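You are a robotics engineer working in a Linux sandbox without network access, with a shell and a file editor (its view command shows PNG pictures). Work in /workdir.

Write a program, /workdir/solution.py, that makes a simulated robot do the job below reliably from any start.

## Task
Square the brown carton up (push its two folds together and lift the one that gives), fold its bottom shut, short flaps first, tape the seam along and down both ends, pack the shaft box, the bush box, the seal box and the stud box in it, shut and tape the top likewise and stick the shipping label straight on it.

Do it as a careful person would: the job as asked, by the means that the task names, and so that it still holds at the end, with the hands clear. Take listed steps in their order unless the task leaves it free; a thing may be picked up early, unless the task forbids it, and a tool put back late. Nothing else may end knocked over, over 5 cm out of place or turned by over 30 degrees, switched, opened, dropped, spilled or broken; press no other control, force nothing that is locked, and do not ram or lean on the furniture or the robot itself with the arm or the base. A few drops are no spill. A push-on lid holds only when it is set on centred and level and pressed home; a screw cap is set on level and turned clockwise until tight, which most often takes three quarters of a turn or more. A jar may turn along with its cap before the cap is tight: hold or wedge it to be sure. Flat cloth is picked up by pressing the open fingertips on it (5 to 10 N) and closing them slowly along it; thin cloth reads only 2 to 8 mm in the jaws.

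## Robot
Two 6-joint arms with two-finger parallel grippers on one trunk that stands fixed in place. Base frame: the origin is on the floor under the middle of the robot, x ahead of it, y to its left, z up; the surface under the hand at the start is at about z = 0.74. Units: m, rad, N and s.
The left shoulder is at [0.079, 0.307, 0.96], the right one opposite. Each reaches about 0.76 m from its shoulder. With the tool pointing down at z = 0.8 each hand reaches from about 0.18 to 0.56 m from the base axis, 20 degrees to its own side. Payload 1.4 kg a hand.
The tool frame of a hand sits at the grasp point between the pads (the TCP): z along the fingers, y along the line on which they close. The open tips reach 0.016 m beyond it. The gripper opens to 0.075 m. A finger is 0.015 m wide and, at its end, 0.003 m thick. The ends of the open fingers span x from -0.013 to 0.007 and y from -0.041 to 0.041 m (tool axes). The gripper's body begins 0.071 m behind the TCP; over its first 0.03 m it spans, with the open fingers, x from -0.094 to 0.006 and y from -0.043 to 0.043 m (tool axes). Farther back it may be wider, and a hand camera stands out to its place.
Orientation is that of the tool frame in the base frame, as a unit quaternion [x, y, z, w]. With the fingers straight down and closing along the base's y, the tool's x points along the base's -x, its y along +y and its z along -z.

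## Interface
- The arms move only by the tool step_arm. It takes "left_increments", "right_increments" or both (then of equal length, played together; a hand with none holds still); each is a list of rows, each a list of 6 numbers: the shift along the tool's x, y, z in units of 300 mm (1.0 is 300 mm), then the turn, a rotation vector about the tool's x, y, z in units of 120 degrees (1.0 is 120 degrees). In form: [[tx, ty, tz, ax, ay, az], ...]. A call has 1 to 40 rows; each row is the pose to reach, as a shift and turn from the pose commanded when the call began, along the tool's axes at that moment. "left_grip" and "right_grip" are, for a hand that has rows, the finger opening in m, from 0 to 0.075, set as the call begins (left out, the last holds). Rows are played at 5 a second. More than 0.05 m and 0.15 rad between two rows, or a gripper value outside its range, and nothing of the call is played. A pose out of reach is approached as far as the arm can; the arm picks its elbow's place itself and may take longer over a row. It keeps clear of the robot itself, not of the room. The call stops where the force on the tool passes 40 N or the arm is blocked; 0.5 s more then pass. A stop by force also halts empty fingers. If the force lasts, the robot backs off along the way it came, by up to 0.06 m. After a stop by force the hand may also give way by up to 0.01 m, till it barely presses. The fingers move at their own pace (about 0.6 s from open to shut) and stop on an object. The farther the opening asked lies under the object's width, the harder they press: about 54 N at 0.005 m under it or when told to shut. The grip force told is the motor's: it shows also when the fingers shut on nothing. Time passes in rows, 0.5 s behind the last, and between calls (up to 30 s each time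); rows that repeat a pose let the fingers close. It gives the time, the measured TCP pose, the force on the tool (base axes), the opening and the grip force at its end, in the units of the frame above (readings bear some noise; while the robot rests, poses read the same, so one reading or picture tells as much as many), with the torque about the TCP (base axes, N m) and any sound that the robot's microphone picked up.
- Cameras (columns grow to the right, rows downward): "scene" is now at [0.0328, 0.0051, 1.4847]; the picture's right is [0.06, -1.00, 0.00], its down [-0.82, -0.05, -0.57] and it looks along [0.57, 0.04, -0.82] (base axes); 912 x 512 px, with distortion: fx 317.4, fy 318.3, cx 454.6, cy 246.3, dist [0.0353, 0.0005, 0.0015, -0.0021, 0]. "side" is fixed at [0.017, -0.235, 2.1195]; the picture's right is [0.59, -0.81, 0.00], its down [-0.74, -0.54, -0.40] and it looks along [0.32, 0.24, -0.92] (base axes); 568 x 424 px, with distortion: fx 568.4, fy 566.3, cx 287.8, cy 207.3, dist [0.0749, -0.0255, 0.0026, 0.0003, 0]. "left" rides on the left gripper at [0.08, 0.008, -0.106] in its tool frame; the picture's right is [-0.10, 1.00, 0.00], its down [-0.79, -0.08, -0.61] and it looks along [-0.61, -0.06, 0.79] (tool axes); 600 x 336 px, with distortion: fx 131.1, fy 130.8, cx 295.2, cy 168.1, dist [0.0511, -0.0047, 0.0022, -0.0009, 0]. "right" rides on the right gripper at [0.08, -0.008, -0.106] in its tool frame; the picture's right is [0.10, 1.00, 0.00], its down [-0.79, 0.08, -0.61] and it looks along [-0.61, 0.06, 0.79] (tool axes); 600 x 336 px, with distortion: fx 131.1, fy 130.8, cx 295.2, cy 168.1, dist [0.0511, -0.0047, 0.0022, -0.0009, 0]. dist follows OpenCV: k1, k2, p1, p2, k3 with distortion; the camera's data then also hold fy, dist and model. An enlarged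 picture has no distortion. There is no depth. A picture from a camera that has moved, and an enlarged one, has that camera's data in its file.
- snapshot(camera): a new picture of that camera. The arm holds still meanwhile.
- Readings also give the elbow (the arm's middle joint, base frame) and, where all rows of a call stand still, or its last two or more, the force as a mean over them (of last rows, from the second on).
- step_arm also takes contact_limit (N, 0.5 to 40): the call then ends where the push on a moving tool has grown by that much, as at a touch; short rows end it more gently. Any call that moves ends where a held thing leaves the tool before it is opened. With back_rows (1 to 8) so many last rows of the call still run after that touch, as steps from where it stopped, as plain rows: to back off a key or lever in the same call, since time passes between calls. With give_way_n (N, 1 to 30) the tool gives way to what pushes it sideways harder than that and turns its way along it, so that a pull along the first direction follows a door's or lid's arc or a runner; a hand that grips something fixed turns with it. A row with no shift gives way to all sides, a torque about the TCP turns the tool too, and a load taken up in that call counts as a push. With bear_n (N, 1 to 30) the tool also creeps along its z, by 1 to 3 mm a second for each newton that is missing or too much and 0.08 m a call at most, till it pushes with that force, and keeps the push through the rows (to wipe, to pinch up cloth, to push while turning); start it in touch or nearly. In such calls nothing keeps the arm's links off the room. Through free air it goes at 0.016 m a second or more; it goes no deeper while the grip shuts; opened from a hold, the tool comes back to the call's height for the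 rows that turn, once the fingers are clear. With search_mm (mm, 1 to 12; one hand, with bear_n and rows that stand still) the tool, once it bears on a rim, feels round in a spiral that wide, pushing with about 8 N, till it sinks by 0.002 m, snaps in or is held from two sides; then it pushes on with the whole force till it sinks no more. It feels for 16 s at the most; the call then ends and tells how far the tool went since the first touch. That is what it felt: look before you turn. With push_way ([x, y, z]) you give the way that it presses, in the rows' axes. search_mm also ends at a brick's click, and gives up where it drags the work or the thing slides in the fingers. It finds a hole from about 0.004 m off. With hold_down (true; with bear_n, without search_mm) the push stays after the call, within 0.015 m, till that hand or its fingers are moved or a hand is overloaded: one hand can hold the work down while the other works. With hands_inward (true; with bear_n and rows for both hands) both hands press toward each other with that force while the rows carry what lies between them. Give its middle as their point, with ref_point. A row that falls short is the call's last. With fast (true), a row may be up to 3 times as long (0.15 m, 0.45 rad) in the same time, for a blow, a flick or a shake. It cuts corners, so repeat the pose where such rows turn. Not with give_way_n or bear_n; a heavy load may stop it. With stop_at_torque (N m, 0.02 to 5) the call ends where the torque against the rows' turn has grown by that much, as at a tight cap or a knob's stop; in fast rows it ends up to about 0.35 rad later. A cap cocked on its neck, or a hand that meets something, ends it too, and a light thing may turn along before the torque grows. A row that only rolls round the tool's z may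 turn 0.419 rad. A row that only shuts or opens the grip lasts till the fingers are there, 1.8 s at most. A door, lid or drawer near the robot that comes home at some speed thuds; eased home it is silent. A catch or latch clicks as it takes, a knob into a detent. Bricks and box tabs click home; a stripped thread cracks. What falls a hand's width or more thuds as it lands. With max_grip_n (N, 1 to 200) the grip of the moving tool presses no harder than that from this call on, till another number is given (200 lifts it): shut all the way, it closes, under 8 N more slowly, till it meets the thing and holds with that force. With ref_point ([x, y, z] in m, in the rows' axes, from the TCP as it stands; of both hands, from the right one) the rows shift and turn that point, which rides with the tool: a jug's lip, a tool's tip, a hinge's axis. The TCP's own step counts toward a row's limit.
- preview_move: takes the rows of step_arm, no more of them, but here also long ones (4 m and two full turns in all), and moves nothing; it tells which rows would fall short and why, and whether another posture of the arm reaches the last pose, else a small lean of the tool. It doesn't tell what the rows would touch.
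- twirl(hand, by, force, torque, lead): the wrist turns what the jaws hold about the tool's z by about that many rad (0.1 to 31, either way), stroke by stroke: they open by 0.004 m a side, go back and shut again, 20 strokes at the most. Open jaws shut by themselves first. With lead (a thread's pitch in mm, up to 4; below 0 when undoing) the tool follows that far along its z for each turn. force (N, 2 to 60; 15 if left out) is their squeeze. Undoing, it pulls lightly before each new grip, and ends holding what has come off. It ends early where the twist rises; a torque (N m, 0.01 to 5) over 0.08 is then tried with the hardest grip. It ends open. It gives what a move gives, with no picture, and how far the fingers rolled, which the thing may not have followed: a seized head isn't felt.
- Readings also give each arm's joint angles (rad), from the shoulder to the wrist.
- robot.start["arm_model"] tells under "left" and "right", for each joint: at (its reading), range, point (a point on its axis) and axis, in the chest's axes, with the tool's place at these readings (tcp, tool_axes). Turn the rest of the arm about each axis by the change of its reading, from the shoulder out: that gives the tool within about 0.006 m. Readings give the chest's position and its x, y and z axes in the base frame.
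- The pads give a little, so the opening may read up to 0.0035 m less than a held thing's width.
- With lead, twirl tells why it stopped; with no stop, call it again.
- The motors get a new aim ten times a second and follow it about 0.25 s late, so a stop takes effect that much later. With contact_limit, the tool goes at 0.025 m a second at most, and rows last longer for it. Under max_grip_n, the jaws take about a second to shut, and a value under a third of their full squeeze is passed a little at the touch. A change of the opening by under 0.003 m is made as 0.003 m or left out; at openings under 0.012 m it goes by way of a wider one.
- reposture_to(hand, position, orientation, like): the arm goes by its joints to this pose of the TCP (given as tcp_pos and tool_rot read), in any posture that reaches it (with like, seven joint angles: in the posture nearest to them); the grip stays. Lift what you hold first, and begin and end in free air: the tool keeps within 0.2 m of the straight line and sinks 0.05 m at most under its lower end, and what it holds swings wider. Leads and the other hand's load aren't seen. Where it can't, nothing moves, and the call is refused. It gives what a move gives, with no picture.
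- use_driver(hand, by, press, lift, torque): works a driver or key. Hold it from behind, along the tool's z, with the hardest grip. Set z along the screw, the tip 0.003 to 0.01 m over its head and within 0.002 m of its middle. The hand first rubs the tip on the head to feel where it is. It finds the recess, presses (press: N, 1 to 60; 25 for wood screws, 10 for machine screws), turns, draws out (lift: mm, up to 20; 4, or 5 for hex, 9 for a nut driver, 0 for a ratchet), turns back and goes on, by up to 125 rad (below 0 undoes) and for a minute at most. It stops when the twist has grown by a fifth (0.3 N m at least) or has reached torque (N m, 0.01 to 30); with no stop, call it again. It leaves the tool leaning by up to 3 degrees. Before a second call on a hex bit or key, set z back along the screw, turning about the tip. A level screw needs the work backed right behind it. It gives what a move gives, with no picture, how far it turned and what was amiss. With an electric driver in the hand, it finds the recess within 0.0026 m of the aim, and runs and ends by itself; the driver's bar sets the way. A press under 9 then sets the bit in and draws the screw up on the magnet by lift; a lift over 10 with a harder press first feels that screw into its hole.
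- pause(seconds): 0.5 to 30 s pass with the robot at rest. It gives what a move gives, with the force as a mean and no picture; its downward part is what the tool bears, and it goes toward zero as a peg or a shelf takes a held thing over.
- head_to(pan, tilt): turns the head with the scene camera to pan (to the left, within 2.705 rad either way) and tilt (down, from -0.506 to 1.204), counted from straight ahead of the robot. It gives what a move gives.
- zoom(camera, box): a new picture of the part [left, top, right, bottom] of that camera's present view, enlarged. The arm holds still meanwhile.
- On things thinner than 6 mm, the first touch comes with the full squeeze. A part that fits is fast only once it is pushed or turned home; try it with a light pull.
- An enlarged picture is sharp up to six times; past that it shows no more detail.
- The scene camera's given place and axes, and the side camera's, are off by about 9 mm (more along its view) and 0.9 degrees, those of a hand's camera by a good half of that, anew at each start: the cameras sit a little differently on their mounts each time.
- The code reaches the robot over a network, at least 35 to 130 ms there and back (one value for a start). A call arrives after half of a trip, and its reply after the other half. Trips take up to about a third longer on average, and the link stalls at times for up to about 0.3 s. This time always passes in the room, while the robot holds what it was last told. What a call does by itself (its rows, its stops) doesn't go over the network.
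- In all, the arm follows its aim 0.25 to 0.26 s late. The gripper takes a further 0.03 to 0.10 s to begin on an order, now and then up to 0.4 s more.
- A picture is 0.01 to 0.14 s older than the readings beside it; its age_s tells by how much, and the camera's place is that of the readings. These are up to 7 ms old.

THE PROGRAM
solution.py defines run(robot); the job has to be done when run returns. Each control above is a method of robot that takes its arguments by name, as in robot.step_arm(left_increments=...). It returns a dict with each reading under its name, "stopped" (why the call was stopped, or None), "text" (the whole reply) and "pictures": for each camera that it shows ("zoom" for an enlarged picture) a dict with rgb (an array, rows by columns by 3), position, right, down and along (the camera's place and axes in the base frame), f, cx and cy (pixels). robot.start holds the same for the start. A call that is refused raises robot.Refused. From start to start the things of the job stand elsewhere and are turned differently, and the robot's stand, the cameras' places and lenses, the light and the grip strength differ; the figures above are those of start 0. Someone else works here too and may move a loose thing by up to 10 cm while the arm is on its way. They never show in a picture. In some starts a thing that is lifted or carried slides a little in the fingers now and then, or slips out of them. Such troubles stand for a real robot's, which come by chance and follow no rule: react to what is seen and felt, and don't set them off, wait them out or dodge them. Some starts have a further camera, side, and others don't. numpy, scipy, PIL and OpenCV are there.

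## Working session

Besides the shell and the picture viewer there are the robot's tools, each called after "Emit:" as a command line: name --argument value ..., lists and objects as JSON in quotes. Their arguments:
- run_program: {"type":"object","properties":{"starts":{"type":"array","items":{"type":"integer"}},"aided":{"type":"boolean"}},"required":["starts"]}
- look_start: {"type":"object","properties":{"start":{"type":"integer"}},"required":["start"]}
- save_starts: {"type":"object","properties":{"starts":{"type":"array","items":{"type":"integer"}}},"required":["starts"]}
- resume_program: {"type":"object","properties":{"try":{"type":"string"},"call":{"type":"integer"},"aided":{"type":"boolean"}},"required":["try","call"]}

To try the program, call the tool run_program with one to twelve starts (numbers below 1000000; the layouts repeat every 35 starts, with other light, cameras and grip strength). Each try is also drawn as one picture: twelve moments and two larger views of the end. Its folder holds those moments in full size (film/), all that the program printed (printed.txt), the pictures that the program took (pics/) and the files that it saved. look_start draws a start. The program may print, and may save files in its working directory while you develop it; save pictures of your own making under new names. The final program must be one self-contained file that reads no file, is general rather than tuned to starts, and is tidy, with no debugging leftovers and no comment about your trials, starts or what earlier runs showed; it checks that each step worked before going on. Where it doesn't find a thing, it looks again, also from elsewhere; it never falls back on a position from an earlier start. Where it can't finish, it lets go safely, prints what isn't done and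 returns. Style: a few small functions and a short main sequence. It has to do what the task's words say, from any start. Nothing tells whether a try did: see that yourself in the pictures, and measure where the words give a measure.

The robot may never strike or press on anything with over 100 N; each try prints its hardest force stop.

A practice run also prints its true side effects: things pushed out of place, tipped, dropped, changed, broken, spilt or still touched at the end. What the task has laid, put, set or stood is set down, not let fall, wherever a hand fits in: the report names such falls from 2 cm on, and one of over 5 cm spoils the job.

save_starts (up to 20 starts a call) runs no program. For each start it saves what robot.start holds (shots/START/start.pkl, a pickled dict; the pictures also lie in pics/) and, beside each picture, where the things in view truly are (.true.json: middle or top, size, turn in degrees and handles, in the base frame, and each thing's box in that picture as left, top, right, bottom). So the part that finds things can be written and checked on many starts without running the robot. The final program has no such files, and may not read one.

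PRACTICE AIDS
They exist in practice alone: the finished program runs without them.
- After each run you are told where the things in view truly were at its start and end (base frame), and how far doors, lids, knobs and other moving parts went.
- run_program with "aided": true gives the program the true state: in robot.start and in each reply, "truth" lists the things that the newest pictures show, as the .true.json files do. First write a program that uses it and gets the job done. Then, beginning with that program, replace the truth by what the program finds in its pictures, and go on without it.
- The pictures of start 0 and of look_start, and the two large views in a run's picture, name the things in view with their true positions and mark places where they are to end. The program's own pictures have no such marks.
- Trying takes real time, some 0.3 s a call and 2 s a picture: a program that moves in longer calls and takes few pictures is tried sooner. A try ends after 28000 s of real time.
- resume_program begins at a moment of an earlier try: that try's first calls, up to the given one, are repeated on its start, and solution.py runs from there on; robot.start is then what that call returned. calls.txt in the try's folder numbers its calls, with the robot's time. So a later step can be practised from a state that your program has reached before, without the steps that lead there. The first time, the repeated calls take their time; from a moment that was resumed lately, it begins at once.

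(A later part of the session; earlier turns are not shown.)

```bash
cd /workdir; sed -n 680,1022p src/e_job.py
```

```text
            rig.retire()
    raise Trouble('the long flaps would not stay down')


# ---------------------------------------------------------------- taping

def gun_on(C, end, along, up, tilt):
    """The right hand's pose with the roller's middle at this place on the seam's plane."""
    R = turn(X, tilt) @ np.column_stack([-Z, -Y, -X])
    return C @ pose([0, along, CREASE[end] + 0.0035 + up] - R @ ROLLER, R) @ TAPING_GRASP


def press_on(C, end, across, along, R, up=0.0):
    return C @ tip([across, along, CREASE[end] + 0.0035 + up], R)


# The fingertips grip only while they stand within some 40 degrees of square to the card.
FIRST_HOLD = (0, 0.088, aim(-90, 34))
STROKE = ((-0.165, -0.06, -3), (-0.162, 0.035, -3), (0, 0.012, -25), (0.12, 0.012, -48), (0.152, 0.018, -48),
          (0.137, -0.065, -48), (0.15, -0.06, -20))


def side_hold(rig, C, end):
    """The room that the left hand has while the gun goes down the left end, and how it best holds the carton then."""
    def room(hold):
        left = arm_balls('left', joints('left', press_on(C, end, *hold)), hand_balls(0))
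        return min(0.015, clearance(left, [], arm)[0] - 0.028, clearance(left, [], gun)[0]) - 0.07 * hold[1]

    q = np.array([joints('right', gun_on(C, end, *at)) for at in STROKE[2:]])
    arm, gun = (arm_balls('right', q, balls).reshape(-1, 4) for balls in (hand_balls(0.022), balls_of('gun', np.linalg.inv(TAPING_GRASP))))
    holds = [(0.06, along, aim(*angles)) for along in (0, 0.04, 0.08)
             for angles in ((-90, 25, -22), (-90, 15, -28), (-110, 28, -18), (-135, 33, -8), (-160, 34, 0))]
    holds = [hold for hold in holds if rig.rate('left', [press_on(C, end, *hold, up) for up in (0, 0.05)], ('carton', *BOXES)) > 0.01]
    return highest(holds, room)


def taping_place(rig, end, station):
    def score(C):
        ignore = ('carton', 'table', 'gun') + tuple(BOXES)
        hold = press_on(C, end, *FIRST_HOLD)
        spare = min(0.025, standing_room(rig, C, 0.1),
                    rig.rate('right', [gun_on(C, end, *at) for at in STROKE], ignore, 0.022, balls_of('gun', np.linalg.inv(TAPING_GRASP))),
                    0.2 * pinch_hold(end, 1, [(C, 0)])[0], rig.rate('left', [pushing('left', hold, -14 * Z), moved(hold, 0.085 * Z)], ignore, 0.055))
        if spare < -0.005:
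            return spare
        return min(spare, long_flap_azimuth(rig, C, end, ignore)[0], side_hold(rig, C, end)[0]) + 0.1 * spare + 0.002 * (1 - gap(C, station)[1])

    return best(spots(np.arange(0.36, 0.52, 0.03), np.arange(-0.09, 0.07, 0.03), (45, 53, 60, 67)), score, -0.005)


def hold_down(rig, C, end, hold, stages, push):
    """Presses on the top with both left fingers, through stages of height and opening, and gives the hand's pose."""
    rig.travel('left', press_on(C, end, *hold, stages[0][0]), stages[0][1])
    for up, opening in stages[1:]:
        rig.track({'left': press_on(C, end, *hold, up)}, cap=12, grip={'left': opening})
    rig.move({'left': pushing('left', press_on(C, end, *hold, 0.003), C[:3, :3] @ push)}, 0.01)
    log('hold', tip_of(rig.at('left'))[2] - C[2, 3] - CREASE[end] - 0.0035, rig.force('left'), flaps(truth(rig)))
    return press_on(C, end, *hold, 0.003)


class Stroke:
    """The roller's run over the carton; what it touches and what the camera sees tell how far off the readings are."""

    def __init__(self, rig, C, end):
        self.rig, self.C, self.end = rig, C, end
        self.error, self.doubt = np.zeros(3), 0.015 ** 2 * np.eye(3)
        self.sag, self.pull, self.across, self.brace = np.zeros(6), np.zeros(3), 0.0, None

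    def seam(self):
        return moved(self.C, (CREASE[self.end] + 0.0035) * Z)

    def place(self):
        """Where the roller's middle is, across, along and above the seam."""
        return put(np.linalg.inv(self.seam()), put(self.rig.at('right') @ np.linalg.inv(TAPING_GRASP), ROLLER) + self.error)

    def learn(self, ways, point):
        """Takes in that the roller's middle lies level with the point in each of these ways."""
        ways = np.atleast_2d(ways)
        self.doubt += 0.004 ** 2 * np.eye(3)
        gain = self.doubt @ ways.T @ np.linalg.inv(ways @ self.doubt @ ways.T + 0.002 ** 2 * np.eye(len(ways)))
        self.error += gain @ ways @ (point - put(self.seam(), self.place()))
        self.doubt -= gain @ ways @ self.doubt

    def sight(self, least=0.42):
        found = find_roller(self.rig, put(self.seam(), self.place()), least)
        if found is not None:
            self.learn(*found)

    def roll(self, along, up, tilt, push=(0, 0), tries=1, step=0.01):
        """Runs the roller to this place, pushing along and up with these forces and pulling as the tape asks.

        The left hand, if it braces the carton, takes up half of the push along."""
        free, R = np.r_[0, push] == 0, self.C[:3, :3]
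        T = moved(gun_on(self.C, self.end, along, up, tilt), self.across * R[:, 0] - self.error)
        gun, q = T @ np.linalg.inv(TAPING_GRASP), joints('right', T)
        J = R.T @ jacobian('right', q, put(gun, ROLLER))
        for _ in range(tries):
            self.pull *= free
            lead = J.T @ (self.pull + np.r_[0, push]) / STIFFNESS + lead_for('right', T, 4.5 * Z, put(gun, [0.03, 0, 0.029]))
            goals = {'right': tool('right', q + lead + self.sag)}
            if self.brace is not None:
                goals['left'] = pushing('left', self.brace, R @ [0, 1.5 - push[0] / 2, -14])
            self.rig.insist(goals, step)
            miss = free * ([self.across, along, up] - self.place())
            self.pull = np.clip(self.pull + 0.7 * np.linalg.solve(J / STIFFNESS @ J.T, miss), -9, 9)
            log('roll', (along, up, tilt), push, roller_report(self.rig, self.C, self.end), 'est', (self.place() * 1000).round(), 'pull', self.pull.round(1), self.rig.heard[-12:])
            if np.linalg.norm(miss) < 0.004:
                break
        return T

    def settle(self, *at):
        """Goes to a place in free air and learns how far the arm sags there."""
        T = self.roll(*at, step=0.02)
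        self.sag += 0.8 * (joints('right', T) - joints('right', self.rig.at('right')))
        self.pull = np.zeros(3)

    def touch(self, along, up, tilt, push):
        """Bears on the carton and learns where its face is."""
        self.roll(along, up, tilt, push)
        k = 1 if push[0] else 2
        if abs(self.place()[k] - (along, up)[k - 1]) > 0.028:
            raise Trouble('the roller missed the carton')
        self.doubt += 0.008 ** 2 * np.outer(self.C[:3, k], self.C[:3, k])
        self.learn(self.C[:3, k], put(self.seam(), [0, along, up]))
        self.roll(along, self.place()[2] if k == 1 else up, tilt, push)


WALL = LENGTH + 0.0145   # where the roller's middle is as it bears on an end wall


def bring_gun(rig, end):
    """Holds the long flaps down with the left hand and brings the gun over the carton's right end."""
    take_gun(rig, TAPING_GRASP)
    C = find_carton(rig, end + ' ajar')
    hold_down(rig, C, end, FIRST_HOLD, ((0.085, 0.075), (0.048, 0.075), (0.036, 0.062), (0.025, 0.053), (0.014, 0.048), (0.005, 0.042)), [0, -3, -14])
    C = find_held_carton(rig, end + ' shut')
    rig.travel('right', gun_on(C, end, -0.15, 0.05, -3), step=0.035)
    return Stroke(rig, C, end)


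def tape_right_end(rig, stroke):
    """Rolls up the right end, and again a little aside if the tape is not heard to unwind."""
    for stroke.across in (0.005, 0.016, -0.008):
        stroke.settle(-0.16, 0.03, -3)
        stroke.sight()
        stroke.roll(-0.163, -0.064, -3, tries=2, step=0.02)
        stroke.touch(-WALL, -0.064, -3, (7, 0))
        for up in (-0.04, -0.016):
            stroke.roll(-WALL, up, -3, (7, 0))
        if 'rip' in rig.heard:
            break
        stroke.pull = np.zeros(3)
        stroke.roll(-0.16, -0.016, -3)
    stroke.across = 0.0
    stroke.roll(-WALL, 0.028, -3, tries=3)
    stroke.sight()
    stroke.roll(-0.109, 0.028, -3, tries=4)


def tape_seam(rig, stroke):
    """Rolls along the seam; half way the left hand makes room and holds the carton by its far flap."""
    stroke.touch(-0.109, 0.0125, -3, (0, -7))
    stroke.sight()
    for along, tilt in ((-0.08, -6), (-0.05, -10), (-0.02, -15)):
        stroke.roll(along, 0.0125, tilt, (0, -7))
    rig.shift(left=0.05 * Z)
    stroke.brace = hold_down(rig, stroke.C, stroke.end, side_hold(rig, stroke.C, stroke.end)[1], ((0.04, 0), (0.01, 0)), [0, 1.5, -14])
    stroke.C = find_held_carton(rig, stroke.end + ' shut')
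    for along, tilt in ((0.02, -28), (0.05, -40), (0.08, -48)):
        stroke.sight(0.62)
        stroke.roll(along, 0.0125, tilt, (0, -7))
    stroke.touch(0.09, 0.0125, -48, (0, -7))
    stroke.sight(0.62)
    stroke.roll(0.113, 0.0125, -48, (0, -7), tries=2)


def tape_left_end(rig, stroke):
    """Rolls down the left end and tips the gun until its blade is heard to cut."""
    stroke.across = -0.006
    stroke.roll(0.152, 0.018, -48, tries=3)
    stroke.roll(0.15, -0.013, -48, tries=3)
    stroke.touch(WALL, -0.013, -48, (-7, 0))
    stroke.C, rig.heard = find_held_carton(rig, stroke.end + ' shut'), ''
    stroke.roll(WALL, -0.04, -48, (-7, 0), tries=2)
    for tilt, force in ((-20, 5), (-14, 8), (-8, 9)):
        stroke.roll(WALL, -0.064, -48, (-7, 0), tries=2)
        stroke.roll(WALL, -0.064, tilt, (-force, 0))
        if 'snap' in rig.heard:
            return
    log('NOT CUT')


def lay_tape(rig, end):
    """Lays one strip up the right end, along the seam and down the left end, and cuts it."""
    stroke, rig.heard = persist(rig, lambda: bring_gun(rig, end)), ''
    tape_right_end(rig, stroke)
    tape_seam(rig, stroke)
    log('seam', rig.heard.count('rip'), rig.heard.count('snap'))
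    tape_left_end(rig, stroke)
    stroke.pull = np.zeros(3)
    stroke.roll(0.15, -0.06, -25, step=0.015)
    stroke.brace = None
    rig.shift(left=0.05 * Z)
    rig.retire('left')
    stroke.roll(0.165, -0.055, -25, step=0.015)
    stroke.roll(0.17, 0.04, -35, step=0.02)
    log('taped', rig.heard.count('rip'), rig.heard.count('snap'), flaps(truth(rig)))


def tape(rig, end):
    lay_tape(rig, end)
    park_gun(rig)
    if not is_taped(rig, end):
        raise Trouble('the tape did not stay on all the way')


def drag_shut(rig, C, goal):
    """Slides the taped carton, which has just been seen, toward the goal."""
    height, back = (2 * WIDTH + 0.003, 0.03) if rig.shape == 'tipped' else (CREASE[rig.shape.split()[0]] + 0.003, -0.06)
    points = {hand: [[x, y * SIGN[hand], height] for x, y in ((0, 0.1), (back, 0.095), (back, 0.06), (back, 0.03))] for hand in HANDS}
    drag(rig, C, goal, points, 7 + 2 * (rig.shape == 'top shut'))


def slide_shut(rig, shape, goal, serves):
    """Slides the taped carton toward the goal until its place serves."""
    for tries in range(5):
        C = find_carton(rig, shape)
        if serves(C, tries):
            return C
        drag_shut(rig, C, goal)
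    raise Trouble('the carton could not be slid into place')


def stand_upright(rig):
    """Brings the carton, taped at the bottom, to the station and turns it by two quarters; each time it is seen how it has come to lie."""
    def serves(C, tries):
        return turn_plan(rig, 2, C, station)[0] > 0.001 - 0.003 * tries or near(C, station, 0.012, 4)

    station = rig.places['station']
    for _ in range(7):
        shape = how_it_lies(rig)
        if shape == 'top open':
            return find_carton(rig, shape)
        if shape == 'bottom shut':
            turn_over(rig, 2, slide_shut(rig, shape, station, serves), 'tipped')
        elif can_turn(rig, 3, find_carton(rig, shape), -0.015):
            turn_over(rig, 3, rig.places['carton'], 'top open')
        else:
            drag_shut(rig, rig.places['carton'], station)
    raise Trouble('the carton could not be stood upright')


# ---------------------------------------------------------------- the boxes

def box_grasp(name, azimuth, lean, along=0.0):
    return pose([along, 0, max(0.021, BOXES[name][2] - 0.016)], aim(azimuth, lean))


def work_space(rig):
    """The blocks that the carton will sweep and the balls of the left hand, as far as they come near the table."""
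    F, S, A, B, T = (rig.places[name] for name in ('carton', 'squaring', 'station', 'bench', 'bottom taping'))
    blocks = [flat_room(between(F, S, s)) for s in (0, 0.5, 1)]
    blocks += [block(between(C, T, s), [-0.115, -0.15, 0], [0.115, 0.15, 0.2]) for s in (0, 0.5, 1) for C in (A, B)]
    blocks += [block(S, [-0.145, 0, 0], [0.145, 0.19, 0.2]), block(A, [-0.16, -0.15, 0], [0.16, 0.15, 0.2]),
               block(B, [0, -0.3, 0], [0.45, 0.17, 0.2])]
    poses = [at_fold(S, 'left', LEFT_FOLD + out * Y, lean) for out in (0, 0.03) for lean in (45, 62)]
    for number, start in ((1, S), (2, A), (3, A)):
        roll = turn_plan(rig, number, start, A, tuple(BOXES))[1].get('left', -60)
        poses += [clamp(C, 'left', p, a + roll, out) for C, p, a in quarter_turn(number, start, A) for out in (0, 0.03)]
    balls = arm_balls('left', np.array([joints('left', T) for T in poses]), hand_balls(0.04)).reshape(-1, 4) + [0, 0, 0, 0.018]
    return blocks, balls[balls[:, 2] - balls[:, 3] < TABLE + 0.05]


def stands_clear(name, place, space):
    return clearance(balls_of(name, place)[None], *space)[0]


def box_grasps(rig, name, place, leans=(0, 15, -15, 30, 45), along=0.0, least=0.003):
    """Those of the grasps with these leans that the arm can make at this place of the box, the best first."""
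    grasps = [pose(R=turn(Z, flip)) @ box_grasp(name, 0, lean, along) for lean in leans for flip in (0, 180)]
    opening = min(0.075, BOXES[name][1] + 0.03)
    rated = [(rig.rate('left', [moved(place @ G, up * Z) for up in (0.005, 0.065)], (name,), opening), G) for G in grasps]
    return [G for spare, G in sorted(rated, key=lambda pair: -min(pair[0], 0.008)) if spare > least]


def packing_grasps(rig, name, place, least=0.003):
    return box_grasps(rig, name, place, PACKING[name][2:3], PACKING[name][3], least)


def is_free(rig, name, place, room):
    balls = balls_of(name, moved(place, 0.005 * Z))
    return on_table(rig, balls) > min(0.02, on_table(rig, balls_of(name, rig.places[name]))) and clearance(balls[None], rig.obstacles((name, 'table')))[0] > room


def carry_box(rig, name, space):
    """Takes a box to the nearest free place outside the space, if possible lying so that it can be packed from there."""
    B = rig.places[name]
    grasps = box_grasps(rig, name, B)
    places = spots(np.arange(0.2, 0.66, 0.025), np.arange(0.25, 0.74, 0.025), (0, -30, 30, -60, -90)) if grasps else []
    places = sorted((T for T in places if stands_clear(name, T, space) > 0.004), key=lambda T: gap(T, B)[0])
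    for ready in (True, False):
        for place in places:
            if is_free(rig, name, place, 0.022) and (not ready or packing_grasps(rig, name, place, 0.007)):
                for G in grasps:
                    P = place @ pose(R=turn(Z, 180 * (G[0, 0] > 0)))
                    if rig.rate('left', [moved(P @ G, up * Z) for up in (0.005, 0.065)], (name,), 0.075) > 0.004:
                        if pick(rig, 'left', name, G, BOXES[name][1], 15):
                            set_down(rig, 'left', P)
                        return True
    return False


def slide_box(rig, name, place, T):
    """Slides a box to the place with the fingertips, whose pose is T, on its top."""
    end = place @ np.linalg.inv(rig.places[name]) @ T
    slide(rig, {'left': [between(T, end, share) for share in (0, 0.2, 0.45, 0.7, 1)]}, 6, 5)


def pull_box(rig, name, space):
    """Slides a box that the jaws cannot take to where they can, or else out of the space."""
    B = rig.places[name]
    away = unit((B[:3, 3] - shoulder('left')) * [1, 1, 0])
    azimuth = np.degrees(np.arctan2(away[1], away[0]))
    edge = (0.013 - np.array(BOXES[name]) / 2) * np.clip(2 * away @ B[:3, :3], -1, 1)
    touches = [tip(put(B, share * edge + BOXES[name][2] * Z) + 0.005 * away * (roll == 0), aim(azimuth + skew, lean, roll=roll))
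               for share in (0, 0.5, 1) for roll in (0, 90, -90) for skew in (0, -25, 25) for lean in (15, 25, 31, 37, 0, -12)]
    T = best(touches, lambda T: min(0.008, rig.rate('left', [moved(T, up * Z) for up in (0.005, 0.025)], (name,))), -1)
    places = [moved(B, -distance * turn(Z, way) @ away) for distance in (0.04, 0.07, 0.1, 0.14, 0.18) for way in (0, -25, 25, -50, 50, -75, 75, -100, 100, -140, 140, 180)]
    places = [P for P in places if rig.rate('left', moved(T, 0.01 * Z), (name,)) > -0.004 and all(is_free(rig, name, between(B, P, s), 0.012 * s - 0.004) for s in (0.3, 0.6, 1))
              and rig.rate('left', moved(P @ np.linalg.inv(B) @ T, 0.01 * Z), (name,)) > 0.004]
    for serves in (lambda P: stands_clear(name, P, space) > 0.01 and packing_grasps(rig, name, P, 0.008),
                   lambda P: box_grasps(rig, name, P, least=0.008) and not box_grasps(rig, name, B),
                   lambda P: stands_clear(name, P, space) > 0.015 > stands_clear(name, B, space)):
        place = next(filter(serves, places), None)
        if place is not None:
            slide_box(rig, name, place, T)
            return True
    return False


def shift_box(rig, name, space):
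    """Moves a box out of the space and within reach, or else a neighbour that hinders this; False if nothing can be moved."""
    if carry_box(rig, name, space) or pull_box(rig, name, space):
```

```bash
cd /workdir; cat src/b_rig.py; cat dev/tr.sh
```

```text
# ---------------------------------------------------------------- moving

NOTHING = np.zeros((0, 4))
ASIDE = {hand: pose([0.2, 0.63 * SIGN[hand], 1.0], aim(55 * SIGN[hand], 8)) for hand in HANDS}


def increments(steps):
    return np.c_[steps[:, :3, 3] / 0.3, Rotation.from_matrix(steps[:, :3, :3]).as_rotvec() / np.radians(120)].tolist()


class Rig:
    """The robot, with what it was last told and what is known of the room."""

    def __init__(self, robot):
        self.robot, self.now = robot, dict(robot.start)
        self.told = {hand: self.at(hand) for hand in HANDS}
        self.lead = {hand: np.zeros(6) for hand in HANDS}
        self.load = {hand: NOTHING for hand in HANDS}
        self.blocks, self.places, self.holds, self.grasps, self.missed, self.heard = {}, {}, {}, {}, {}, ''
        self.mount, self.grey, self.head, self.adrift, self.shape = np.eye(4), np.zeros(3), None, set(HANDS), None

    def call(self, name, **arguments):
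        reply = getattr(self.robot, name)(**arguments)
        self.now.update(reply)
        self.heard += str(reply.get('heard') or '')
        return reply

    def at(self, hand):
        return pose(self.now[hand + '_tcp_pos'], Rotation.from_quat(self.now[hand + '_tool_rot']).as_matrix())

    def opening(self, hand):
        return self.now[hand + '_opening']

    def force(self, hand, point=None):
        """The hand's push, reckoned from how far it lags behind its command."""
        return force_of(hand, self.at(hand), joints(hand, self.told[hand]) - joints(hand, self.at(hand)), point)

    def play(self, rows, grip=None, **options):
        """Runs the hands through their rows of poses; False if they were stopped."""
        count = max(map(len, rows.values()))
        for first in range(0, count, 40):
            arguments = dict(options)
            for hand, poses in rows.items():
                poses = (poses + poses[-1:] * count)[first:min(count, first + 40)]
                arguments[hand + '_increments'] = increments(np.linalg.inv(self.told[hand]) @ np.array(poses))
                if first == 0 and hand in (grip or {}):
                    arguments[hand + '_grip'] = float(grip[hand])
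                self.told[hand] = poses[-1]
            reply = self.call('step_arm', **arguments)
            stopped = reply['stopped'] or any('out of reach' in key for key in reply)
            if stopped:
                self.told.update({hand: self.at(hand) for hand in rows})
                self.adrift = set(HANDS)
            self.check_holds()
            if stopped:
                row = re.search(r'row (\d+)', reply['stopped'] or '')
                done = first + int(row[1]) - 1 if row else count - 1
                self.rest = reply['stopped'] and {hand: (poses + poses[-1:] * count)[done:count] for hand, poses in rows.items()}
                return False
        return True

    def check_holds(self):
        for hand in self.holds:
            if self.opening(hand) < 0.012:
                self.load[hand] = NOTHING
                raise Slipped(self.holds.pop(hand))

    def insist(self, goals, step, grip=None):
        """A move that goes on where a stop has cut it short, as card that slips along the fingers does."""
        return self.move(goals, step, grip) or any(self.rest and self.move(self.rest, 1.5 * step) for _ in range(3))

    def move(self, goals, step=0.025, grip=None, wait=0, **options):
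        """Straight moves through the poses that goals gives for each hand, the hands in step."""
        goals = {hand: [self.told[hand]] + [within(hand, T) for T in np.reshape(poses, (-1, 4, 4))] for hand, poses in goals.items()}
        rows = {hand: [] for hand in goals}
        for legs in zip(*(zip(poses, poses[1:]) for poses in goals.values())):
            count = int(max(max(d / step, a / min(0.12, 6 * step)) for d, a in (gap(*leg) for leg in legs))) + 1
            for hand, leg in zip(goals, legs):
                rows[hand] += [between(*leg, (i + 1) / count) for i in range(count)]
        return self.play({hand: poses + poses[-1:] * wait for hand, poses in rows.items()}, grip, **options)

    def shift(self, step=0.02, **shifts):
        """Moves hands from where they truly are, which ends any push."""
        self.slacken(*shifts)
        self.move({hand: [self.at(hand), moved(self.at(hand), shift)] for hand, shift in shifts.items()}, step)

    def grip(self, hand, opening, force=200):
        self.play({hand: [self.told[hand]] * (3 if force == 200 else 7)}, {hand: opening}, max_grip_n=force)
        return self.opening(hand)

    def level(self, hand, T):
        """The pose T at the height of what the hand bears on."""
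        return moved(T, np.clip(tip_of(self.at(hand))[2] - tip_of(T)[2], -0.02, 0.02) * Z)

    def track(self, goals, cap=8, tries=1, step=0.02, grip=None, push=None):
        """Goes through the poses with the commands leading by the push and by the arms' lag, up to cap newtons more."""
        for poses in zip(*(np.reshape(poses, (-1, 4, 4)) for poses in goals.values())):
            aims = {hand: within(hand, T) for hand, T in zip(goals, poses)}
            for _ in range(tries):
                self.move({hand: leading(hand, T, self.lead[hand] + lead_for(hand, T, (push or {}).get(hand, 0 * Z))) for hand, T in aims.items()}, step, grip)
                for hand, T in aims.items():
                    lead = self.lead[hand] + joints(hand, T) - joints(hand, self.at(hand))
                    self.lead[hand] = lead * min(1, cap / (np.linalg.norm(force_of(hand, T, lead)) + 1e-9))
                if max(gap(self.at(hand), T)[0] for hand, T in aims.items()) < 0.003:
                    break

    def riding(self, hand, opening=None):
        return np.vstack([hand_balls(self.opening(hand) if opening is None else opening), self.load[hand]])

    def obstacles(self, ignore=()):
        return BODY + [b for name, blocks in self.blocks.items() if name not in ignore for b in blocks]

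    def rate(self, hand, poses, ignore=(), opening=0.0, load=NOTHING):
        """Least room to spare over these poses, in m; a tenth of a radian in a joint counts as 0.01, an overlap threefold."""
        q = np.array([joints(hand, T) for T in np.reshape(poses, (-1, 4, 4))])
        spare = 0.1 * min((q - LOW).min(), (HIGH - q).min())
        if spare < -0.012:
            return spare
        room = clearance(arm_balls(hand, q, np.vstack([hand_balls(opening), load])), self.obstacles(ignore)).min()
        return min(spare, room, 3 * room)

    def anchor(self, hand):
        """Tells the hand where it is, since its command is not known exactly after a stop."""
        T = self.at(hand)
        try:
            self.call('reposture_to', hand=hand, position=T[:3, 3].tolist(), orientation=Rotation.from_matrix(T[:3, :3]).as_quat().tolist(),
                      like=list(self.now[hand + '_joint angles']))
        except self.robot.Refused as refusal:
            log('refused', refusal)
            return
        self.told[hand] = T
        self.adrift.discard(hand)

    def slacken(self, *hands):
        """Forgets the lag that these hands have met with."""
        self.lead.update({hand: np.zeros(6) for hand in hands})

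    def allows(self, hand, T):
        """Whether the robot itself lets the hand come to this pose from ahead and above."""
        steps = np.linalg.inv(self.told[hand]) @ np.array([moved(T, [0.1, 0, 0.1]), moved(T, [0.04, 0, 0.04]), T])
        return "robot's body" not in self.robot.preview_move(**{hand + '_increments': increments(steps)})['text']

    def travel(self, hand, goal, opening=None, step=0.04):
        """Goes round everything to the goal."""
        if gap(within(hand, goal), goal)[1] > 0.35:
            raise Trouble('a place is out of reach')
        goal, other = within(hand, goal), HANDS[hand == 'left']
        others = arm_balls(other, joints(other, self.at(other)), self.riding(other))[0]
        riding = np.vstack([self.riding(hand), self.riding(hand, opening)])
        self.slacken(hand)
        for extra in (0, 0.02, 0.04):
            if hand in self.adrift:
                self.anchor(hand)
            blocks = self.obstacles() + [(T, half + extra) for T, half in BODY]
            q, rows = joints(hand, self.told[hand]), []
            for via in route(q, joints(hand, goal), lambda q: clearance(arm_balls(hand, q, riding), blocks, others + [0, 0, 0, extra])):
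                probe = chain(hand, np.linspace(q, via, 21))[1]
                count = int(20 * max(max(d / step, a / 0.13) for d, a in map(gap, probe, probe[1:]))) + 1
                rows += list(chain(hand, np.linspace(q, via, count + 1)[1:])[1]) + [probe[-1]]
                q = via
            if self.play({hand: rows}, None if opening is None else {hand: opening}) or gap(self.at(hand), goal)[0] < 0.015:
                return
        raise Trouble('an arm was stopped on its way')

    def retire(self, *hands):
        """Takes the hands out of the camera's way, in whichever order they get by each other; False if they were there already."""
        away = [hand for hand in hands or HANDS if gap(self.at(hand), ASIDE[hand])[0] > 0.03]
        try:
            for hand in away:
                self.travel(hand, ASIDE[hand])
        except Trouble:
            for hand in away[::-1]:
                self.travel(hand, ASIDE[hand])
        return bool(away)

    def withdraw(self):
        """Lifts both hands off whatever they touch and takes them aside."""
        for hand in HANDS:
            if self.at(hand)[2, 3] < 0.98:
                self.shift(**{hand: 0.05 * Z})
        self.retire()


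def highest(options, score):
    """The highest score among the options, and the first option that has it."""
    return max(((score(option), option) for option in options), key=lambda pair: pair[0], default=(-1, None))


def best(options, score, least=0.002):
    """The option with the highest score, which must be this high at least."""
    top, choice = highest(options, score)
    if top < least:
        raise Trouble('there is no room for the arms')
    return choice


def apart(left, right):
    """Least distance between the arms while the left hand is at any of its poses and the right one at any of its own."""
    balls = [arm_balls(hand, np.array([joints(hand, T) for T in poses]), hand_balls(0.02)) for hand, poses in zip(HANDS, (left, right))]
    return clearance(balls[0], [], balls[1].reshape(-1, 4)).min()
#!/bin/bash
# tr.sh RUN START FROM TO
awk -v a=$3 -v b=$4 '$1>=a && $1<=b' /workdir/runs/$1_start$2/t.txt | sed -E 's/<_run_code//; s/<_run_module_as_main//; s/bend_long_flaps/BL/; s/fold_long_flaps/FL/; s/fold_short_flaps/FS/; s/square_up/SQ/; s/, /,/g; s/insist<//; s/ +$//' | cut -c1-${5:-170}
```

```bash
cd /workdir; for s in 152 153 162 164; do echo "=== $s"; cut -c1-230 runs/087_start$s/o.txt | grep -v '^ bend\|^roll' | tail -42; done
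```

```text
=== 152
   match [0.421 0.102 4.891 3.401] 0.81 1.0 tube @166
tube (0.419 0.104 5) 2.0 off [ 1.8 -2.4  0.  -0.3] 1.4
hover -0.00420990257669729 -0.0014000000000000661 0.7350408559844421
crack 13.2 -8.6
crack 29.6 -10.7
crack 38.6 -18.8
crack 58.9 -45.4
lift 75 79.2 [-0.002  0.01   0.019] [-0.004 -0.003 -0.004] 0.314
lift 105 106.1 [-0.002  0.012  0.019] [-0.006 -0.003 -0.005] 0.254
lift 120 120.4 [-0.005  0.016  0.021] [-0.005 -0.001 -0.005] 0.219
lift 130 131.6 [-0.007  0.017  0.019] [-0.003 -0.001 -0.006] 0.191
   match [ 0.501  0.134  5.587 74.394] 0.63 0.75 tube @186
   match [ 0.501  0.134  5.517 74.285] 0.63 0.75 tube @188
   match [ 0.505  0.067  5.433 96.376] 0.67 0.75 tube @190
   match [  0.577   0.103 -84.673  51.576] 0.87 0.5 tube @192
   match [  0.604   0.101 -85.165  26.894] 0.71 1.0 tube @193
tube (0.419 0.086 5) 87.9 off [185.1  14.9   0.  -89.7] -61.0
  VISION BAD tube 193
RETRY 193 a place is out of reach None
   match [  0.604   0.101 -85.178  27.   ] 0.71 1.0 tube @195
tube (0.419 0.086 5) 87.9 off [185.1  14.8   0.  -89.8] -60.9
  VISION BAD tube 195
RETRY 195 a place is out of reach None
   match [  0.604   0.101 -85.199  26.946] 0.7 1.0 tube @197
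tube (0.419 0.086 5) 87.9 off [185.2  14.7   0.  -89.8] -61.0
  VISION BAD tube 197
Traceback (most recent call last):
  File "solution.py", line 2692, in run_
    try: attempt(rig, step)
         ~~~~~~~^^^^^^^^^^^
  File "solution.py", line 2638, in attempt
    return step(rig)
  File "solution.py", line 1728, in square_up
    opened = crack_open(rig, C, jaws) if shear < 5.5 else take_fold(rig, C, shear)
                                                          ~~~~~~~~~^^^^^^^^^^^^^^^
  File "solution.py", line 1711, in take_fold
    rig.travel('left', moved(stop, 0.035 * Z), 0)
    ~~~~~~~~~~^^^^^^^^^^^^^^^^^^^^^^^^^^^^^^^^^^^
  File "solution.py", line 438, in travel
    raise Trouble('a place is out of reach')
<run_path>.Trouble: a place is out of reach

=== 153
carton top folded (0.430 0.091 18) 0.792 88 off [ 0.9  0.2  0.  -0.4] {'near': 24, 'far': 0, 'left': 91, 'right': 88} [92, 89, 2, 26] skew 1.6
== 14 folding the long top flaps: call 709 t 1227 cpu 104 real 5479
   match [ 0.43   0.091 17.56   1.323 91.65  93.57   1.454 26.539] 0.91 1.0 top folded @710
carton top folded (0.430 0.091 18) 0.792 88 off [ 0.2  0.4  0.  -0.8] {'near': 24, 'far': 0, 'left': 91, 'right': 88} [92, 94, 1, 27] skew 1.3
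   match [ 0.5    0.047 66.166  0.838 89.899 89.339  0.413 26.533] 0.93 1.0 top folded @725
carton top folded (0.501 0.046 67) 0.792 88 off [-1.2  1.4  0.  -0.4] {'near': 24, 'far': -1, 'left': 91, 'right': 88} [90, 89, 0, 27] skew 0.8
   match [ 0.502  0.047 65.926  0.821 90.937 90.263 -0.057 26.549] 0.94 1.0 top folded @740
carton top folded (0.503 0.047 67) 0.792 88 off [-1.   0.6  0.  -0.6] {'near': 24, 'far': -1, 'left': 91, 'right': 88} [91, 90, 0, 27] skew 0.8
   match [ 0.505  0.046 65.734  1.053 90.438 91.08   0.001 26.936] 0.94 1.0 top folded @755
carton top folded (0.506 0.047 66) 0.792 88 off [-1.1 -0.2  0.  -0.6] {'near': 24, 'far': -1, 'left': 91, 'right': 88} [90, 91, 0, 27] skew 1.1
   match [ 0.505  0.046 65.43  -0.296 87.828 91.084 55.222 53.088] 0.92 1.0 top folded @785
carton top folded (0.506 0.045 66) 0.792 88 off [-0.2  1.2  0.  -1. ] {'near': 52, 'far': 53, 'left': 91, 'right': 89} [88, 91, 55, 53] skew -0.3
== 15 taping the top: call 785 t 1329 cpu 113 real 5900
   match [ 0.365 -0.514 75.   ] 0.89 1.0 gun @786
gun (0.365 -0.512 75) 0 off [ 0.3 -1.9  0.   0. ]
   match [ 0.373 -0.514 75.5  ] 0.98 0.79 gun @788
has_moved gun False 2
   match [ 0.505  0.046 65.374  0.163 87.757 90.417 54.776 53.486] 0.92 1.0 top folded @794
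carton top ajar (0.506 0.045 66) 0.792 88 off [-0.8  1.1  0.  -1. ] {'near': 52, 'far': 53, 'left': 91, 'right': 89} [88, 90, 55, 53] skew 0.2
hold -0.002156725337895873 [-0.178  0.473 -9.332] bbf=90 btf=86 bw=92 fbf=90 ftf=88 lbf=90 ltf=91 lw=88 rbf=90 rtf=89
   match [ 0.504  0.048 65.476  1.961] 0.94 0.64 top shut @804
held (0.506 0.047 66) off [-2.4  1.1  0.  -0.8]
   roller 0.82 [-3. -4. -2.]
   roller off [-2. -2.]
   roller 0.82 [-3.  5. -2.]
   roller off [ 0. -3.]
   roller 0.83 [-8. -1. -4.]
   roller off [-3. -3.]
hold -0.0068555001356031785 [ -0.5    -0.285 -13.299] bbf=90 btf=90 fbf=90 ftf=90 lbf=90 ltf=90 lw=88 rbf=90 rtf=90
   match [ 0.501  0.048 65.299  0.015] 0.95 0.84 top shut @835
held (0.503 0.050 66) off [-1.5 -1.8  0.  -1.1]
   roller 0.81 [ 1. -3.  1.]
   roller off [-1. -2.]
   roller 0.81 [ 0. -3.  0.]
   roller off [-2. -3.]
   roller 0.47 [31. 13. 17.]
   roller 0.75 [-3. -4. -1.]
   roller off [-1. -3.]
seam 13 1
   match [ 0.499  0.049 64.626 -0.256] 0.88 0.71 top shut @857
held (0.503 0.050 66) off [-3.6 -0.8  0.  -1.7]
TIME CAP
=== 162
   match [ 0.582 -0.425 89.451 -1.211] 0.42 0.8 bottom shut @342
   match [ 0.583 -0.42  90.082 -2.298] 0.49 0.85 bottom shut @345
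   match [ 0.583 -0.42  89.668 -0.398] 0.51 0.8 bottom shut @346
   match [ 0.582 -0.419 89.819 -1.348] 0.51 0.8 bottom shut @347
   match [ 0.581 -0.43  89.2   -1.144] 0.48 1.0 bottom shut @350
   match [ 0.58  -0.43  89.91  -1.838] 0.48 0.8 bottom shut @351
   match [ 0.613 -0.397 -0.54   1.454] 0.36 1.0 bottom shut @352
RETRY 354 the carton is not to be seen as it should be None
   match [  0.388  -0.6   183.   ] 0.64 1.0 gun @356
   match [   0.388   -0.599 -177.   ] 0.64 1.0 gun @358
   match [ 0.322 -0.634 24.   ] 0.14 0.67 gun @359
gun (0.389 -0.599 -177) 0 off [-0.5 -0.5  0.  -0. ]
   match [   0.384   -0.598 -179.   ] 0.98 0.66 gun @361
has_moved gun False 1
   match [  0.59   -0.374  80.27    0.064 116.023  55.43   93.321  29.619] 0.68 0.97 bottom folded @367
carton bottom ajar (0.587 -0.420 81) 0.827 88 off [ 2.8 46.4  0.  -0.5] {'near': 53, 'left': 97, 'right': 98} [116, 55, 93, 30] skew 0.1
  WRONG STATE 367
  VISION BAD bottom ajar 367
RETRY 367 a place is out of reach None
   match [   0.388   -0.597 -174.5  ] 0.92 1.0 gun @377
gun (0.389 -0.597 -174) 0 off [-0.5 -0.1  0.  -0.5]
   match [   0.383   -0.598 -176.5  ] 0.99 0.66 gun @379
has_moved gun False 1
   match [  0.593  -0.367  80.064  -0.211 114.757  56.244  94.619  28.542] 0.65 1.0 bottom folded @385
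carton bottom ajar (0.589 -0.413 80) 0.827 88 off [ 3.9 46.3  0.  -0.2] {'near': 53, 'left': 97, 'right': 98} [115, 56, 95, 29] skew -0.2
  WRONG STATE 385
  VISION BAD bottom ajar 385
 line 1357, in persist
    return action()
  File "solution.py", line 2201, in <lambda>
    stroke, rig.heard = persist(rig, lambda: bring_gun(rig, end)), ''
                                             ~~~~~~~~~^^^^^^^^^^
  File "solution.py", line 2141, in bring_gun
    hold_down(rig, C, end, FIRST_HOLD, ((0.085, 0.075), (0.048, 0.075), (0.036, 0.062), (0.025, 0.053), (0.014, 0.048), (0.005, 0.042)), [0, -3, -14])
    ~~~~~~~~~^^^^^^^^^^^^^^^^^^^^^^^^^^^^^^^^^^^^^^^^^^^^^^^^^^^^^^^^^^^^^^^^^^^^^^^^^^^^^^^^^^^^^^^^^^^^^^^^^^^^^^^^^^^^^^^^^^^^^^^^^^^^^^^^^^^^^^^^^
  File "solution.py", line 2059, in hold_down
    rig.travel('left', press_on(C, end, *hold, stages[0][0]), stages[0][1])
    ~~~~~~~~~~^^^^^^^^^^^^^^^^^^^^^^^^^^^^^^^^^^^^^^^^^^^^^^^^^^^^^^^^^^^^^
  File "solution.py", line 438, in travel
    raise Trouble('a place is out of reach')
<run_path>.Trouble: a place is out of reach

=== 164
  VISION BAD flap right 580
hold -0.007298611382064998 [  1.834  -1.086 -11.757] bbf=90 bw=92 fbf=90 lbf=92 lw=88 rbf=95
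   match [ 0.421 -0.113 60.278 -1.601] 0.79 0.44 bottom shut @590
held (0.415 -0.110 59) off [ 5.7 -2.2  0.   1.3]
   roller 0.52 [ 15. -20.   9.]
   roller off [-0.  0.]
   roller 0.49 [ 0.  4. -0.]
   roller off [1. 2.]
   roller 0.53 [-7.  4. -4.]
   roller off [-2. -1.]
hold -0.0074315198056834585 [ -0.928  -0.173 -13.139] bbf=90 bw=92 fbf=90 lbf=92 lw=88 rbf=95 rw=88
   match [ 0.421 -0.112 60.503 -2.053] 0.91 0.78 bottom shut @620
held (0.416 -0.109 59) off [ 5.3 -3.6  0.   1.2]
   roller 0.62 [3. 3. 2.]
   roller off [-0. -1.]
   roller 0.49 [-18. -32. -10.]
   roller 0.7 [  2. -33.   1.]
   roller off [17. 33.]
   roller 0.37 [-13.  35.  -8.]
seam 9 1
Traceback (most recent call last):
  File "solution.py", line 2692, in run_
    try: attempt(rig, step)
         ~~~~~~~^^^^^^^^^^^
  File "solution.py", line 2638, in attempt
    return step(rig)
  File "solution.py", line 2607, in <lambda>
    ('taping the bottom', lambda rig: tape(rig, 'bottom')),
                                      ~~~~^^^^^^^^^^^^^^^
  File "solution.py", line 2217, in tape
    lay_tape(rig, end)
    ~~~~~~~~^^^^^^^^^^
  File "solution.py", line 2205, in lay_tape
    tape_left_end(rig, stroke)
    ~~~~~~~~~~~~~^^^^^^^^^^^^^
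  File "solution.py", line 2188, in tape_left_end
    stroke.touch(WALL, -0.013, -48, (-7, 0))
    ~~~~~~~~~~~~^^^^^^^^^^^^^^^^^^^^^^^^^^^^
  File "solution.py", line 2128, in touch
    raise Trouble('the roller missed the carton')
<run_path>.Trouble: the roller missed the carton
```

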